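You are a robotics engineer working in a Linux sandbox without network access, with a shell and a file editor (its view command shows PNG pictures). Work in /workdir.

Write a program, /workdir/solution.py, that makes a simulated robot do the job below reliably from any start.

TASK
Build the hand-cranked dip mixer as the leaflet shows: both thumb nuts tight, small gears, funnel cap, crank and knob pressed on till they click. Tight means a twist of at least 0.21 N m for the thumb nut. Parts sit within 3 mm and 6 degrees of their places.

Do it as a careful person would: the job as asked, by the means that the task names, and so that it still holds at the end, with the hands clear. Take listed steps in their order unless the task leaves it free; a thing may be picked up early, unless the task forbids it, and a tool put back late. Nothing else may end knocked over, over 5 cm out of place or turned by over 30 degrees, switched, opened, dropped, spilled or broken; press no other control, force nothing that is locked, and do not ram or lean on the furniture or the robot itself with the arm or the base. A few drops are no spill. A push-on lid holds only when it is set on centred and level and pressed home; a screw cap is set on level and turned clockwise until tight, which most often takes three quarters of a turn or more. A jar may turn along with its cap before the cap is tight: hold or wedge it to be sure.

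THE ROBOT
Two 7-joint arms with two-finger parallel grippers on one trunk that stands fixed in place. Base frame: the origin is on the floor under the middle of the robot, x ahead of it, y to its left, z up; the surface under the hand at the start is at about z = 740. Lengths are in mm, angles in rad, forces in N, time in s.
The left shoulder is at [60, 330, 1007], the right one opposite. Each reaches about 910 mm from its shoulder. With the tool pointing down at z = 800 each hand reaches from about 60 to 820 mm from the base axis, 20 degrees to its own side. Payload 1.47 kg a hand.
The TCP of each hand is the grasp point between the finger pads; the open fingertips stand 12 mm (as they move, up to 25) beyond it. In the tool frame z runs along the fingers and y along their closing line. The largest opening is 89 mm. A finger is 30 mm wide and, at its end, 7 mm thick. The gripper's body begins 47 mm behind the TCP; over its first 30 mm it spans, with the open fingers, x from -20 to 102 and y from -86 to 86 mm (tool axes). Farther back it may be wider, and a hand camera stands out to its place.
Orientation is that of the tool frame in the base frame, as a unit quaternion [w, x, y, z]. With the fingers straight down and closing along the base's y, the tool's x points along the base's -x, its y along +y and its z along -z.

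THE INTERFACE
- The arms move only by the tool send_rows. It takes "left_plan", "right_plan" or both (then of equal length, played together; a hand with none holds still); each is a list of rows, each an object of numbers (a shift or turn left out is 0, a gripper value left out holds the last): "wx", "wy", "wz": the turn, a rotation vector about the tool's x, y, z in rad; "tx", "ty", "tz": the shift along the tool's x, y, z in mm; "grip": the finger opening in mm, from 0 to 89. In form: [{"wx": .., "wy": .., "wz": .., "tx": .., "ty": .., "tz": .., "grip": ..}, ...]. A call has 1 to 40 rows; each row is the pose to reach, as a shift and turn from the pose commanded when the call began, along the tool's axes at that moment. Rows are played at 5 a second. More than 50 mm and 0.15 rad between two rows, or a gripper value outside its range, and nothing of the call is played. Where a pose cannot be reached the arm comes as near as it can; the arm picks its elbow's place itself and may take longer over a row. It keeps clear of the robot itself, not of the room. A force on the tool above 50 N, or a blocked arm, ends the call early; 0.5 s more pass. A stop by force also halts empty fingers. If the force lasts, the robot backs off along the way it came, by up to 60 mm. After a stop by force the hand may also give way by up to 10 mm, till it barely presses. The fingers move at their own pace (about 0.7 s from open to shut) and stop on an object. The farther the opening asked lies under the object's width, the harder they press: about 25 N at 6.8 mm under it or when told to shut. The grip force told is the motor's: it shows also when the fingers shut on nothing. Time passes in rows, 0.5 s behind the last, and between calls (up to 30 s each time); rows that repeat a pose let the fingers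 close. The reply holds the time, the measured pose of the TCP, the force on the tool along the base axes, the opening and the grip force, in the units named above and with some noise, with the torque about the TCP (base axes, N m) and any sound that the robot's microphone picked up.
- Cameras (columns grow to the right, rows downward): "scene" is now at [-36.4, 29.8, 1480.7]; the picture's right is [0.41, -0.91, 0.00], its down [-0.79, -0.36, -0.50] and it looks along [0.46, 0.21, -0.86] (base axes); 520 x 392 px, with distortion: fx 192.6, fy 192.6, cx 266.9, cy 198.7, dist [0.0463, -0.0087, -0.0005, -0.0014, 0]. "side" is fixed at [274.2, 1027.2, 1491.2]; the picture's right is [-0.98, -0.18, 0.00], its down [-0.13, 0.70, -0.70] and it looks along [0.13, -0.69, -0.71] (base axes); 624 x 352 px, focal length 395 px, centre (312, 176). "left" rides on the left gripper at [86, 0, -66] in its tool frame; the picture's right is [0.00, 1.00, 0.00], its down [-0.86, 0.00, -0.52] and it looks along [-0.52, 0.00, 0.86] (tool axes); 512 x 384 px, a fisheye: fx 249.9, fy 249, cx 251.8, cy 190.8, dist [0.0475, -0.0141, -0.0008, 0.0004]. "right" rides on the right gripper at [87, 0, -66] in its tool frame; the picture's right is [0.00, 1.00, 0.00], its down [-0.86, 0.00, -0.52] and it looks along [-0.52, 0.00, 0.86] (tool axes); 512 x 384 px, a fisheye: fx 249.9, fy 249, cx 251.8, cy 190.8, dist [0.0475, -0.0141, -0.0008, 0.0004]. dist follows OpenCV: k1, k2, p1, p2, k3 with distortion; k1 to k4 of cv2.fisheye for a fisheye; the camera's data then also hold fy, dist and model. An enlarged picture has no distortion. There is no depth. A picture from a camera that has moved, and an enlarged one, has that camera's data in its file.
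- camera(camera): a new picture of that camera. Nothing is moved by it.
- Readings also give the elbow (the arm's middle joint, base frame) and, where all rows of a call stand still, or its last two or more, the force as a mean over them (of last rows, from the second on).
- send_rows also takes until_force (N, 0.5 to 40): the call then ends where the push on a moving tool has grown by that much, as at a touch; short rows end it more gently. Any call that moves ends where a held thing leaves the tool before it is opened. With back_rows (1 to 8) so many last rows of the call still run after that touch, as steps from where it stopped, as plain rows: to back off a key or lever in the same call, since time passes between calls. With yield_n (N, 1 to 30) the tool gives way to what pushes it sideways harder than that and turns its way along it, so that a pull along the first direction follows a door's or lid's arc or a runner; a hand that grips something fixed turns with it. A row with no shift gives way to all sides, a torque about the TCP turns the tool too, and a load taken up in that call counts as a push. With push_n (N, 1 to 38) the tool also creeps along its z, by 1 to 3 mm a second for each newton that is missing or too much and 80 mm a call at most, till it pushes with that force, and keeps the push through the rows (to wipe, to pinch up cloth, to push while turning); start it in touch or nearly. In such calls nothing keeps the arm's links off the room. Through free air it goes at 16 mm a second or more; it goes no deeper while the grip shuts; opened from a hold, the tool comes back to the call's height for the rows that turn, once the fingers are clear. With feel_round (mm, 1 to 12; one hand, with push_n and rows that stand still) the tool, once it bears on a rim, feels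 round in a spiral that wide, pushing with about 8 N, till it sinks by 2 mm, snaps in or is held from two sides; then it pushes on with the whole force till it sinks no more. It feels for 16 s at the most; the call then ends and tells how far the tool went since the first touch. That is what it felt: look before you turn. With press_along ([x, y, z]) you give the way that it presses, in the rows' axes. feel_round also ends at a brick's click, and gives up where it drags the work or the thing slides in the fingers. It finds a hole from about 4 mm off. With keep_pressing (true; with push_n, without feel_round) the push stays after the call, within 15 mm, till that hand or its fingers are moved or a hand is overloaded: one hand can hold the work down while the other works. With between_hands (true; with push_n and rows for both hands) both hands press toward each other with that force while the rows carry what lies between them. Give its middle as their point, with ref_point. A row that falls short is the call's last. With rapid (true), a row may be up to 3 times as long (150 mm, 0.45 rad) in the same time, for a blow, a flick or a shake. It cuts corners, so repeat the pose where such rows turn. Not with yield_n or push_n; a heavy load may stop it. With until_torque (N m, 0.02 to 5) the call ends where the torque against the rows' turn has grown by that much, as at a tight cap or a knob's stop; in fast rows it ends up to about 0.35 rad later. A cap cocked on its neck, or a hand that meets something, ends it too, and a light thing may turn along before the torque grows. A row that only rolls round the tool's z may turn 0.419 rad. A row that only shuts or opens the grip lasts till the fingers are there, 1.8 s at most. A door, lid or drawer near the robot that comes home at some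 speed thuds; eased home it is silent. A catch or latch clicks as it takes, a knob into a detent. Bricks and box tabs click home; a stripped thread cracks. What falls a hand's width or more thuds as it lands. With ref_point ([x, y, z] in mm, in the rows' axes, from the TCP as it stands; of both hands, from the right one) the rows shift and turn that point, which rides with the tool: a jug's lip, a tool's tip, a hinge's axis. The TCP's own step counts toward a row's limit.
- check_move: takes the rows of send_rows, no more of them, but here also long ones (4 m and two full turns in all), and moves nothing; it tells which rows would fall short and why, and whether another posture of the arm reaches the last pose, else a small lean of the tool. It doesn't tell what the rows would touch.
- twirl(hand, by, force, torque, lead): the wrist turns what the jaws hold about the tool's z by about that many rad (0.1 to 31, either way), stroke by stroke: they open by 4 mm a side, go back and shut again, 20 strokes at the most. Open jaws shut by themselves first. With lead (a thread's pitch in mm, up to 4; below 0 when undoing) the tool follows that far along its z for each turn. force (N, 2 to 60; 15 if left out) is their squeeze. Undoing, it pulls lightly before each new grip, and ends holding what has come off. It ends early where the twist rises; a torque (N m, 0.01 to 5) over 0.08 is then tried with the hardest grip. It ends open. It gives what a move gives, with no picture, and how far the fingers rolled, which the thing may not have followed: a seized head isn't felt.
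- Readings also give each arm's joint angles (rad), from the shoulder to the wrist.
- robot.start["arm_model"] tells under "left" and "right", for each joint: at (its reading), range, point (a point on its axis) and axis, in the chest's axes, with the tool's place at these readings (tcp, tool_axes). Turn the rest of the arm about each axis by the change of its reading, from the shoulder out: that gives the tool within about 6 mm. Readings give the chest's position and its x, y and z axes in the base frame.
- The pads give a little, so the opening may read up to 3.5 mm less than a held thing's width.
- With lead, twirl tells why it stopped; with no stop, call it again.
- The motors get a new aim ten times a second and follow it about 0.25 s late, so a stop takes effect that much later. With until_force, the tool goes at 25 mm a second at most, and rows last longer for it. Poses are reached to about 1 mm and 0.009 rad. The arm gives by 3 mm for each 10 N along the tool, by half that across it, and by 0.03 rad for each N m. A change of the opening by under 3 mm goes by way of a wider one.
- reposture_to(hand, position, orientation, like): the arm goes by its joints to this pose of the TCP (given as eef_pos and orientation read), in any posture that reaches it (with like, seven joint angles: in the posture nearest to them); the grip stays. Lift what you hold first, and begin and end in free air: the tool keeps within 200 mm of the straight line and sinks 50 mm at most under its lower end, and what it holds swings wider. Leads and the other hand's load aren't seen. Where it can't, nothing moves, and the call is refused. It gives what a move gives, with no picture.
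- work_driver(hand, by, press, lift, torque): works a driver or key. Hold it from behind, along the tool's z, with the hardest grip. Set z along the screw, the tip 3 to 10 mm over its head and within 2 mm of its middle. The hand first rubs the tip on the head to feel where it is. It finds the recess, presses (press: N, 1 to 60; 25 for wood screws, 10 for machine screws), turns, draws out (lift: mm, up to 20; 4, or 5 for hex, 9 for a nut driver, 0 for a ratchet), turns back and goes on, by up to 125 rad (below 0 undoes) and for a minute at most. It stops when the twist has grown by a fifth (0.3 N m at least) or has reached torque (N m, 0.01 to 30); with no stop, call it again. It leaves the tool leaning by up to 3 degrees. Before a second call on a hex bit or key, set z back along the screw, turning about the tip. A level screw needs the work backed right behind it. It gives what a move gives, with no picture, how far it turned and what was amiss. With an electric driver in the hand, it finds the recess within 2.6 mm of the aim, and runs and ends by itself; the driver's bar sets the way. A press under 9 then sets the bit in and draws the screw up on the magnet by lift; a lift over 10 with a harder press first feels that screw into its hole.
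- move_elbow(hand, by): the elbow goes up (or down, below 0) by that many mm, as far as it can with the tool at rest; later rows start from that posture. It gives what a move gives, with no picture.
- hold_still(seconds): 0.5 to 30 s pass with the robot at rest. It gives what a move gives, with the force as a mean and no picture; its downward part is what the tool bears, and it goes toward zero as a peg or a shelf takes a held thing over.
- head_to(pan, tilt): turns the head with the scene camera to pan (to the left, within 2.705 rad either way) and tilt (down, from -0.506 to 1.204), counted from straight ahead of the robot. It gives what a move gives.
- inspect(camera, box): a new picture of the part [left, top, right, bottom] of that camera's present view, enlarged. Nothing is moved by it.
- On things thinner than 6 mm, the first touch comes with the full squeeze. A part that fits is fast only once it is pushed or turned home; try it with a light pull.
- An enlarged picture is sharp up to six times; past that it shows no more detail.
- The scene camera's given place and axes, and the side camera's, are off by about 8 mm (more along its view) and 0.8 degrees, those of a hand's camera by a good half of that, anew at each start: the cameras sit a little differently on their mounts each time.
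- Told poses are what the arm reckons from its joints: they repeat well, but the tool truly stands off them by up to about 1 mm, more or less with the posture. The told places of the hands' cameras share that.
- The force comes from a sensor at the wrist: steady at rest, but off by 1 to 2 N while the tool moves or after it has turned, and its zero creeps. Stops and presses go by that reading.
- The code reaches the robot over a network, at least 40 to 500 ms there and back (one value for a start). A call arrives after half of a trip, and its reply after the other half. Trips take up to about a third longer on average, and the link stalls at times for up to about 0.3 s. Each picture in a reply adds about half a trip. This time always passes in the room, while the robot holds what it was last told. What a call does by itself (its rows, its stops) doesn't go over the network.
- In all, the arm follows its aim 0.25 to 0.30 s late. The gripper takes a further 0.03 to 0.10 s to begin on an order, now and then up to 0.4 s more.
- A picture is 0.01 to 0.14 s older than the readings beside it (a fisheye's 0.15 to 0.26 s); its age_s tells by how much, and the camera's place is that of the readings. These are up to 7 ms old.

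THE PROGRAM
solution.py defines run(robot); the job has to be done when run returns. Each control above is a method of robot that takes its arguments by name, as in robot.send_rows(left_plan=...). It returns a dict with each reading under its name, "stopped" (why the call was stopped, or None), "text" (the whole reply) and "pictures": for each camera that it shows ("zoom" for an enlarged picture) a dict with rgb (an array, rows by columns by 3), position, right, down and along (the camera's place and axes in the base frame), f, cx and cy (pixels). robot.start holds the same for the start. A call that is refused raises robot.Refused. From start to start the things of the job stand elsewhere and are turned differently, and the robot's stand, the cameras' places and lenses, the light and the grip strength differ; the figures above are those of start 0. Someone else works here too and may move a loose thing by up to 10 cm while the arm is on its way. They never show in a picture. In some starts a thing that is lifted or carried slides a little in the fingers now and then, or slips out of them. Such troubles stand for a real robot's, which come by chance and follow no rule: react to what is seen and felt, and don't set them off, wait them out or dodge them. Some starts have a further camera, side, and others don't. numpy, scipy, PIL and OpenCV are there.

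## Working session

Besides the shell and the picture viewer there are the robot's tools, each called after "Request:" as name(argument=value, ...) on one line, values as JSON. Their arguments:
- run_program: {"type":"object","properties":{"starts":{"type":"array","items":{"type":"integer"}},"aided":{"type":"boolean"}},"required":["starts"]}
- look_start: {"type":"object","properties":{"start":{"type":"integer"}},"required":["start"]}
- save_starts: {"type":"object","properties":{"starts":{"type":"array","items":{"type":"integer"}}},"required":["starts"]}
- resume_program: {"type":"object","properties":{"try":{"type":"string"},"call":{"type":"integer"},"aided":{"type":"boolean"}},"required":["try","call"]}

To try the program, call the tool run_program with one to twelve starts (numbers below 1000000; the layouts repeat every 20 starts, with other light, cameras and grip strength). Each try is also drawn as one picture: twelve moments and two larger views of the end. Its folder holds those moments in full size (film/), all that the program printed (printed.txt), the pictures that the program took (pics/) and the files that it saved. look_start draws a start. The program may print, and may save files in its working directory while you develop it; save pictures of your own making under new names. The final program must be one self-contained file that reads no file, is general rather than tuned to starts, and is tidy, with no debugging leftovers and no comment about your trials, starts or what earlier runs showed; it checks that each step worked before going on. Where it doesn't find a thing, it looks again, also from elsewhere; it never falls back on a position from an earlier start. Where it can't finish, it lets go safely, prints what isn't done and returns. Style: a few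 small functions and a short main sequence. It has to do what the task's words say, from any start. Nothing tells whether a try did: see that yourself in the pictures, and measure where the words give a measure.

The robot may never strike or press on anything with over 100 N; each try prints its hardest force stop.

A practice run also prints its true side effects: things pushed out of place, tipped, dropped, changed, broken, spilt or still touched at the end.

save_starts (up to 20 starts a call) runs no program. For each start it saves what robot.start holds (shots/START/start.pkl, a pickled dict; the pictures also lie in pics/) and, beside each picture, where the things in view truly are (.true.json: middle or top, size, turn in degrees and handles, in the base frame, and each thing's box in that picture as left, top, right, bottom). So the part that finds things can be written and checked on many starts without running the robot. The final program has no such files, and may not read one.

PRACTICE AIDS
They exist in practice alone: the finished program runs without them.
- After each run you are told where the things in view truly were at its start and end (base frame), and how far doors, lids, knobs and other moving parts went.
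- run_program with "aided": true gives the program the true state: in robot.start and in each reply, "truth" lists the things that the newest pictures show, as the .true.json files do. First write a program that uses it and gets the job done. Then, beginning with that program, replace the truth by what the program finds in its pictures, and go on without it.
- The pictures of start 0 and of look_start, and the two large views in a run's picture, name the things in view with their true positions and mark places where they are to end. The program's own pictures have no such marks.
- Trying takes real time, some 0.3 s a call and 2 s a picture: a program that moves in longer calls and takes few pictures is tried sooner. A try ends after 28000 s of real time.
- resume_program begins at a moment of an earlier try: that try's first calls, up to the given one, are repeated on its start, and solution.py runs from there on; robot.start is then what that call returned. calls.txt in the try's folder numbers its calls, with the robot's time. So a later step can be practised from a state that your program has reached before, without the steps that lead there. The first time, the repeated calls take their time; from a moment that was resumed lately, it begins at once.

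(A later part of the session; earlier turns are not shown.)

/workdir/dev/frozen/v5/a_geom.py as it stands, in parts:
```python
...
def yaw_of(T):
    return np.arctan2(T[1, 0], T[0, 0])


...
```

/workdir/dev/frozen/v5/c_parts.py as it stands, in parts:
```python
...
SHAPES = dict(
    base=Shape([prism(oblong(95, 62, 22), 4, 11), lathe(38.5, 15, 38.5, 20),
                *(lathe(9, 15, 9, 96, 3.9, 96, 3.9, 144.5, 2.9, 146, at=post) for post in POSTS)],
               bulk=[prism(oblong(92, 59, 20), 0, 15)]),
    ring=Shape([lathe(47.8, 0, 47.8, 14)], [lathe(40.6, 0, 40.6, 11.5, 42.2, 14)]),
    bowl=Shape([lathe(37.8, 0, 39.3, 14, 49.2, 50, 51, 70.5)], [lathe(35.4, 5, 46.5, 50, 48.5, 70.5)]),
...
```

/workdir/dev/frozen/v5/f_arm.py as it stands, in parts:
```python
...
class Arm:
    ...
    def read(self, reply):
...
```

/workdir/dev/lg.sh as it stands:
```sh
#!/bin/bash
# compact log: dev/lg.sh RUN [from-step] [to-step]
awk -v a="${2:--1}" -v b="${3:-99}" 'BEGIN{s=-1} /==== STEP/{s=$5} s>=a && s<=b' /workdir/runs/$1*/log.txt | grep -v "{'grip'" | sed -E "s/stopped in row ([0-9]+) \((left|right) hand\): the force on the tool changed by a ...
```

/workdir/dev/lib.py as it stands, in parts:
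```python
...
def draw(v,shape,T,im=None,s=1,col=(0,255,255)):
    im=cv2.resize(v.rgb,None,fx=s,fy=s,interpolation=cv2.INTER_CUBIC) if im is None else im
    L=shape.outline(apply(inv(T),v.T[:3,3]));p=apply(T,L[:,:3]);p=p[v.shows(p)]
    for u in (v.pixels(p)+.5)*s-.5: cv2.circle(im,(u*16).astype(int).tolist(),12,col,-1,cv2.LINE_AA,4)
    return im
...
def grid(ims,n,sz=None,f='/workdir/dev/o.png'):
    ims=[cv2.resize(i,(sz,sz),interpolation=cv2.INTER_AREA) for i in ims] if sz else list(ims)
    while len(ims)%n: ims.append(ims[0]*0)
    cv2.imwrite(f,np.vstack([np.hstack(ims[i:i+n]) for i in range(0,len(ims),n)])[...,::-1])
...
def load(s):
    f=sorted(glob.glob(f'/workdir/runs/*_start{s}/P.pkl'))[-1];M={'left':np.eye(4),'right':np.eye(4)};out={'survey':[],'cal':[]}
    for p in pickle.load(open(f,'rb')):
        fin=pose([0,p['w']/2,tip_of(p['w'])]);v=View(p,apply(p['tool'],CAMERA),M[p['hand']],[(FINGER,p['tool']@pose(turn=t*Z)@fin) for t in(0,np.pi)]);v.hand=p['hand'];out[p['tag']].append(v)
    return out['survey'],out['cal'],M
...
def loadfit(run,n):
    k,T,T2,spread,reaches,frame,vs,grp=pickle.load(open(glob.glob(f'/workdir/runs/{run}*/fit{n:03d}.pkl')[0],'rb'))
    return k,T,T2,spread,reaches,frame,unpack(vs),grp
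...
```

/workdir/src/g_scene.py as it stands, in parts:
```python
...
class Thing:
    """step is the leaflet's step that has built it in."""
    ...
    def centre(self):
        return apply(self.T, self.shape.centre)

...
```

```bash
cd /workdir; export OMP_NUM_THREADS=1 OPENBLAS_NUM_THREADS=1; mkdir -p dev/frozen/v5; cp src/*.py dev/frozen/v5/; python3 - <<'E'
exec(open('/workdir/dev/lib.py').read())
for l in range(20):
    th=[Thing(*x) for x in pickle.load(open(f'/workdir/dev/sc{l}.pkl','rb'))]
    print(l,[(t.kind,t.centre[:2].round().astype(int).tolist(),round(np.degrees(yaw_of(t.T)))%180) for t in th if t.kind in('tray','ice_pack')])
E
cat dev/inhand.py
```

```text
0 [('tray', [426, -363], 0), ('ice_pack', [257, -380], 90)]
1 [('ice_pack', [304, -529], 89), ('tray', [477, -513], 0)]
2 [('ice_pack', [405, -379], 90), ('tray', [575, -367], 0)]
3 [('tray', [526, -463], 0), ('ice_pack', [356, -479], 90)]
4 [('tray', [427, -363], 0), ('ice_pack', [257, -380], 90)]
5 [('tray', [475, -415], 0), ('ice_pack', [305, -431], 89)]
6 [('ice_pack', [353, -530], 89), ('tray', [522, -508], 0)]
7 [('tray', [426, -463], 0), ('ice_pack', [256, -479], 91)]
8 [('tray', [475, -364], 0), ('ice_pack', [305, -380], 91)]
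9 [('tray', [426, -413], 0), ('ice_pack', [255, -430], 90)]
10 [('tray', [429, -558], 0), ('ice_pack', [470, -518], 0)]
11 [('tray', [525, -412], 0), ('ice_pack', [355, -429], 90)]
12 [('tray', [475, -363], 0), ('ice_pack', [305, -379], 91)]
13 [('tray', [474, -464], 0), ('ice_pack', [304, -479], 89)]
14 [('tray', [525, -363], 0), ('ice_pack', [355, -380], 90)]
15 [('tray', [474, -414], 0), ('ice_pack', [304, -430], 89)]
16 [('tray', [425, -464], 0), ('ice_pack', [254, -481], 90)]
17 [('tray', [525, -412], 0), ('ice_pack', [355, -429], 90)]
18 [('tray', [577, -366], 0), ('ice_pack', [404, -379], 91)]
19 [('tray', [426, -413], 0), ('ice_pack', [256, -430], 91)]
import re,sys,glob,collections,numpy as np
for d in sorted(glob.glob(f'/workdir/runs/{sys.argv[1]}*')):
    G=collections.OrderedDict()
    for l in open(d+'/log.txt'):
        m=re.match(r'\[(\d+) t\d+\] +fit#(\d+) (\w+) 1 m ([\d.]+) d \[(.*?)\] deg \[(.*?)\]',l)
        if m: G.setdefault(m[1],[]).append((m[3],int(m[2]),float(m[4]),np.array(m[5].split(),float),np.array(m[6].split(),float)))
    out=[]
    for c,g in G.items():
        if len(g)==5: out.append(f"{g[0][0][:5]}#{g[0][1]} {g[0][2]:.2f}({g[0][3][0]:.1f},{g[0][3][2]:.1f}) {g[1][2]:.2f}({g[1][3][0]:.1f},{g[1][3][2]:.1f},{g[1][4][1]:.0f}) {max(x[2] for x in g[2:]):.2f}")
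    if out: print(d[-2:],' | '.join(out))
```

```bash
cd /workdir; W=210 dev/lg.sh 019_start80 1 1 | sed -n 1,75p
```

```text
[373] ==== STEP 1 bowl
[373] choose bowl 0.9s left cost 3.2 tilt 0 w 6.4 G [-0. 49.16 79.75]
[382] fit#69 bowl 2 m 0.50 d [-0.58 0.7 -0.93] deg [0.58 -0.21 -0.18] at [452.4 408.02 739.41] tilt 0.2
[382] fit#70 bowl 2 m 0.50 d [-0.01 -0.01 -0.01] deg [0.01 0. -0.03] at [452.45 407.92 739.41] tilt 0.0
[382] fit#71 bowl 2 m 0.50 d [-0. 0. -0.] deg [0. 0. -0.] at [452.4 408.02 739.41] tilt 0.2
[382] choose bowl 0.4s left cost 3.2 tilt 0 w 6.4 G [0. 49.16 79.75]
[386] fit#72 bowl 1 m 0.51 d [0.18 0.2 0.01] deg [0.11 -0.03 -0.] at [452.66 408.19 739.41] tilt 0.1
[387] l 5 {tx: 0.56, ty: -0.12, tz: 23.96} {uf: 5} -> [425.8 450.7 824.6] F [0.1 0.1 0.3] M [-0.01 0.03 0.] w 18.4 
[388] l 3 {tx: 0.13, ty: 0.11, tz: 5.56} {uf: 4} -> [427.1 449.9 819.7] F [0. 0.1 -0.2] M [-0.02 0. -0.01] w 18.4 
[390] l 4 {tx: 0.15, ty: 3.65, tz: -19.66} {uf: 20} -> [426.9 449.9 839.2] F [-0.3 -0.1 -2.2] M [0.08 0. 0.] w 6.4 
[392] fit#73 bowl 1 m 0.42 d [-0.17 -0.21 -0.55] deg [-0.11 -0.04 -0.36] at [452.95 409.04 759.52] tilt 0.5
[392] fit#74 bowl 1 m 0.42 d [0.11 -0.37 -0.8] deg [-0.16 -0.09 -0.14] at [452.94 409.21 759.78] tilt 0.5
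[392] fit#75 bowl 1 m 0.43 d [-0.04 -0.15 -0.2] deg [-0.04 -0.01 -0.15] at [452.9 409.18 759.73] tilt 0.5
[392] fit#76 bowl 1 m 0.42 d [0.34 -0.35 -0.75] deg [-0.19 14.19 0.1] at [452.98 409.17 759.76] tilt 0.5
[392] fit#77 bowl 1 m 0.42 d [0.25 -0.37 -0.81] deg [-0.15 5.61 0.01] at [452.94 409.22 759.79] tilt 0.5
[392] fit#78 bowl 1 m 0.42 d [0.2 -0.37 -0.8] deg [-0.17 -0.09 -0.04] at [452.96 409.22 759.8] tilt 0.5
[392] fit#79 bowl 1 m 0.42 d [0.15 -0.39 -0.8] deg [-0.16 -5.85 -0.1] at [452.91 409.22 759.78] tilt 0.5
[392] fit#80 bowl 1 m 0.42 d [0.06 -0.47 -0.74] deg [-0.15 -14.43 -0.03] at [452.77 409.23 759.7] tilt 0.5
[402] fit#81 mixer 2 m 0.67 d [-0.15 -0.05 0.19] deg [0. 0. 0.1] at [0.2 -0.7 0.19] tilt 0.0
[402] fit#82 ring 2 m 0.73 d [-0.08 0.07 0.11] deg [0. 0.01 0.] at [394.43 218.52 755.97] tilt 0.0
[407] fit#83 bowl 1 m 0.33 d [1.2 -1.75 0.25] deg [0.12 0.16 -1.01] at [397.03 217.4 780.09] tilt 0.1
[407] fit#84 bowl 1 m 0.35 d [1.38 -1.09 -0.57] deg [0.44 0.87 -1.72] at [397.66 216.06 780.77] tilt 0.7
[408] l 1 {tx: -1.23, ty: 1.55, tz: 0.29, wz: 0.02} -> [435.5 242.4 860.2] F [0.2 0.8 -1.9] M [-0.05 -0.06 0.02] w 6.4 
[409] l 1 {tx: -0.23, ty: 0.41, tz: 0.08} -> [434.7 241.9 860.9] F [0.1 0.4 -1.9] M [-0.01 -0.09 0.01] w 6.4 
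[410] l 19 {tx: -0.38, ty: -7.61, tz: 36.2} {uf: 5} -> [435.8 242.5 847.5] F [2. 0.5 -1.3] M [0.07 -0.18 0.] w 6.4 STOP10
[411] l 2 {} {push_n: 8, press_along: [-0.0, -0.18, 0.98], feel_round: 3} -> [440.1 244.4 846.1] F [0.5 -2.2 5.3] M [-0.23 -0.01 0.06] w 6.4 {the left tool went since the first touch: [3.7, 1.7, -0.5]} 
[412] l 5 {tx: -0.01, ty: -1.71, tz: 8.46} {uf: 5} -> [439.6 245.8 846.1] F [-0.1 0.3 -1.5] M [0.05 -0.06 0.] w 6.4 STOP3
[412] INSERT bowl False h 5.5 
[413] l 4 {tx: -0.08, ty: 3.9, tz: -19.62} {uf: 20} -> [438.8 245.8 866.3] F [0. 0.1 -2.2] M [0.04 -0.09 0.] w 6.4 
[423] fit#85 mixer 2 m 0.49 d [-0.04 0.97 0.3] deg [0.01 0. 0.23] at [0.75 -0.43 0.29] tilt 0.0
[423] fit#86 ring 2 m 0.67 d [-0.28 0.49 -0.29] deg [0. 0. 0.] at [394.1 219.98 755.99] tilt 0.0
[428] fit#87 bowl 1 m 0.32 d [1.79 -0.42 0.23] deg [0.19 0.27 0.05] at [396.28 219.61 780.46] tilt 0.3
[428] fit#88 bowl 1 m 0.37 d [0.39 -0.04 1.51] deg [0.82 0.95 -0.24] at [396.2 220.01 778.83] tilt 1.1
[429] l 1 {tx: 0.43, ty: 0.58, tz: 0.11, wx: -0.02, wy: -0.01} -> [434.1 242.9 861.6] F [0. -0.2 -1.9] M [0.08 -0.09 0.] w 6.4 
[430] l 1 {tx: -0.87, ty: -1.43, tz: -0.28} -> [435.5 245.1 860.8] F [-0.2 0. -2.3] M [0.06 -0.1 0.] w 6.4 
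[431] l 18 {tx: 0.79, ty: -6.56, tz: 34.81} {uf: 5} -> [436.3 244.4 852.5] F [0.8 -1.5 -1.4] M [-0.04 -0.24 0.11] w 6.4 STOP8
[432] l 2 {} {push_n: 8, press_along: [0.01, -0.2, 0.98], feel_round: 3} -> [441.9 247. 848.] F [-1.2 -0.9 8.5] M [0.01 0.17 -0.01] w 6.4 {the left tool went since the first touch: [4.5, 2.0, -2.8]} 
[433] l 5 {tx: 0.23, ty: -2.0, tz: 9.03} {uf: 5} -> [441.2 246.4 848.1] F [-0.5 0.3 -0.8] M [0.04 -0.08 0.01] w 6.4 STOP3
[433] INSERT bowl False h 6.1 
[434] l 4 {tx: -0.55, ty: 4.24, tz: -19.54} {uf: 20} -> [441.3 246.4 868.] F [0. -0.2 -2.3] M [0.08 -0.09 -0.02] w 6.4 
[444] fit#89 mixer 2 m 0.55 d [-0.01 -0.31 0.27] deg [0.01 -0.01 -0.05] at [-0.11 0.23 0.17] tilt 0.0
[444] fit#90 ring 2 m 0.72 d [-0.13 0.31 -0.11] deg [0. -0. 0.] at [393.96 219.99 756.15] tilt 0.0
[449] fit#91 bowl 1 m 0.32 d [1.19 -0.44 0.5] deg [0.11 0.21 1.84] at [394.8 220.11 780.97] tilt 0.5
[449] fit#92 bowl 1 m 0.33 d [0.3 0.18 -0.49] deg [0.27 1.12 -0.3] at [395.4 218.8 781.97] tilt 1.0
[450] l 1 {tx: -0.78, ty: 0.76, tz: 0.17, wz: -0.03} -> [433.6 244.5 862.6] F [-0.4 0.1 -2.5] M [0.06 -0.14 0.] w 6.4 
[451] l 1 {tx: -0.33, ty: -0.68, tz: -0.13} -> [434.6 245.3 863.4] F [-0.1 -0.1 -1.9] M [0.08 -0.11 -0.01] w 6.4 
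[452] l 19 {tx: 0.64, ty: -6.99, tz: 36.59} {uf: 5} -> [435.7 245.4 851.7] F [1.8 -0.1 -1.3] M [0.09 -0.15 0.03] w 6.4 STOP9
[453] l 2 {} {push_n: 8, press_along: [0.02, -0.2, 0.98], feel_round: 3} -> [440.5 246.9 847.8] F [-1.8 2.1 7.5] M [0.17 0.2 -0.07] w 6.4 {the left tool went since the first touch: [4.1, 1.6, -2.6]} 
[454] l 4 {tx: 0.3, ty: -1.67, tz: 7.76} {uf: 5} -> [440.3 246.9 847.9] F [-0.1 0.4 -1.2] M [0.03 -0.05 -0.01] w 6.4 STOP3
[454] INSERT bowl False h 5.2 
[455] l 4 {tx: -0.66, ty: 4.28, tz: -19.53} {uf: 20} -> [439.3 246.4 867.5] F [-0.1 -0.1 -2.3] M [0.07 -0.1 0.] w 6.4 
[455] TROUBLE the bowl does not go home
[455] CALL recover
[457] l 4 {tx: -0.62, ty: 4.12, tz: -19.56} {uf: 20} -> [439.9 246.7 887.3] F [0.1 0.1 -2.2] M [0.03 -0.06 -0.01] w 6.4 
[457] CALL scan [394.1 219.97 762.99]
[472] MIXER 4 m 0.70 [0.18 -0.87 -0.65] 0.1
[472] update 5 4s missing [knob] new []
[472] CALL set_down left
[476] fit#93 bowl 1 m 0.25 d [1.19 -0.82 -0.29] deg [0.06 0.16 -0.9] at [320.41 401.66 760.17] tilt 0.2
[476] fit#94 bowl 1 m 0.28 d [0.19 -0.24 1.32] deg [1.54 0.51 -0.79] at [319.34 401.78 757.64] tilt 1.4
[476] TROUBLE the bowl is not in the fingers as it should be
[476] CALL recover
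[478] l 4 {tx: -0.5, ty: 4.14, tz: -19.56} {uf: 20} -> [285.6 432.4 862.9] F [0. 0.1 -2.1] M [0.06 0.07 -0.01] w 6.4 
[478] CALL scan [394.1 219.97 762.99]
[495] MIXER 4 m 0.63 [0.16 -0.06 -0.56] 0.0
[495] update 5 4s missing [knob] new []
[495] CALL set_down left
[499] fit#95 bowl 1 m 0.24 d [0.12 -0.54 0.05] deg [0.11 0.04 0.38] at [409.63 410.04 759.76] tilt 0.3
[499] fit#96 bowl 1 m 0.31 d [-0.86 -0.05 1.82] deg [1.67 -0.03 0.52] at [408.16 409.54 757.] tilt 1.8
[500] l 1 {tx: 1.07, ty: -1.23, tz: -0.28, wx: -0.03, wz: -0.01} -> [368.1 433.1 842.6] F [0. 0.6 -1.8] M [0. 0.1 0.] w 6.4 
[501] l 1 {tx: -1.29, ty: 0.59, tz: 0.18} -> [368.4 431.1 842.1] F [-0.2 0.1 -2.] M [0.04 0.05 0.01] w 6.4 
[502] l 18 {tx: 0.93, ty: -9.04, tz: 34.35} {uf: 3} -> [367.6 431.2 829.7] F [-0.2 0.1 -1.3] M [0.01 0.06 -0.02] w 6.4 STOP9
[504] l 4 {tz: -30.0} -> [361.7 435. 858.2] F [0.3 0. -0.3] M [0. 0.03 0.] w 17.9 
[504] CALL scan [409.84 409.51 781.56]
[520] MIXER 2 m 0.71 [-1.29 0.09 0.19] 0.1
```

```bash
cd /workdir; export OMP_NUM_THREADS=1 OPENBLAS_NUM_THREADS=1; cat > /tmp/v.py <<'E'
exec(open('/workdir/dev/lib.py').read())
ims=[]
for n in (73,83,87,95):
    k,T,T2,spread,reaches,frame,vs,grp=loadfit('019_start80',n);ims.append(draw(vs[0],SHAPES[k],T))
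grid(ims,4,400)
E
python3 /tmp/v.py
```

```text
(no output)
```

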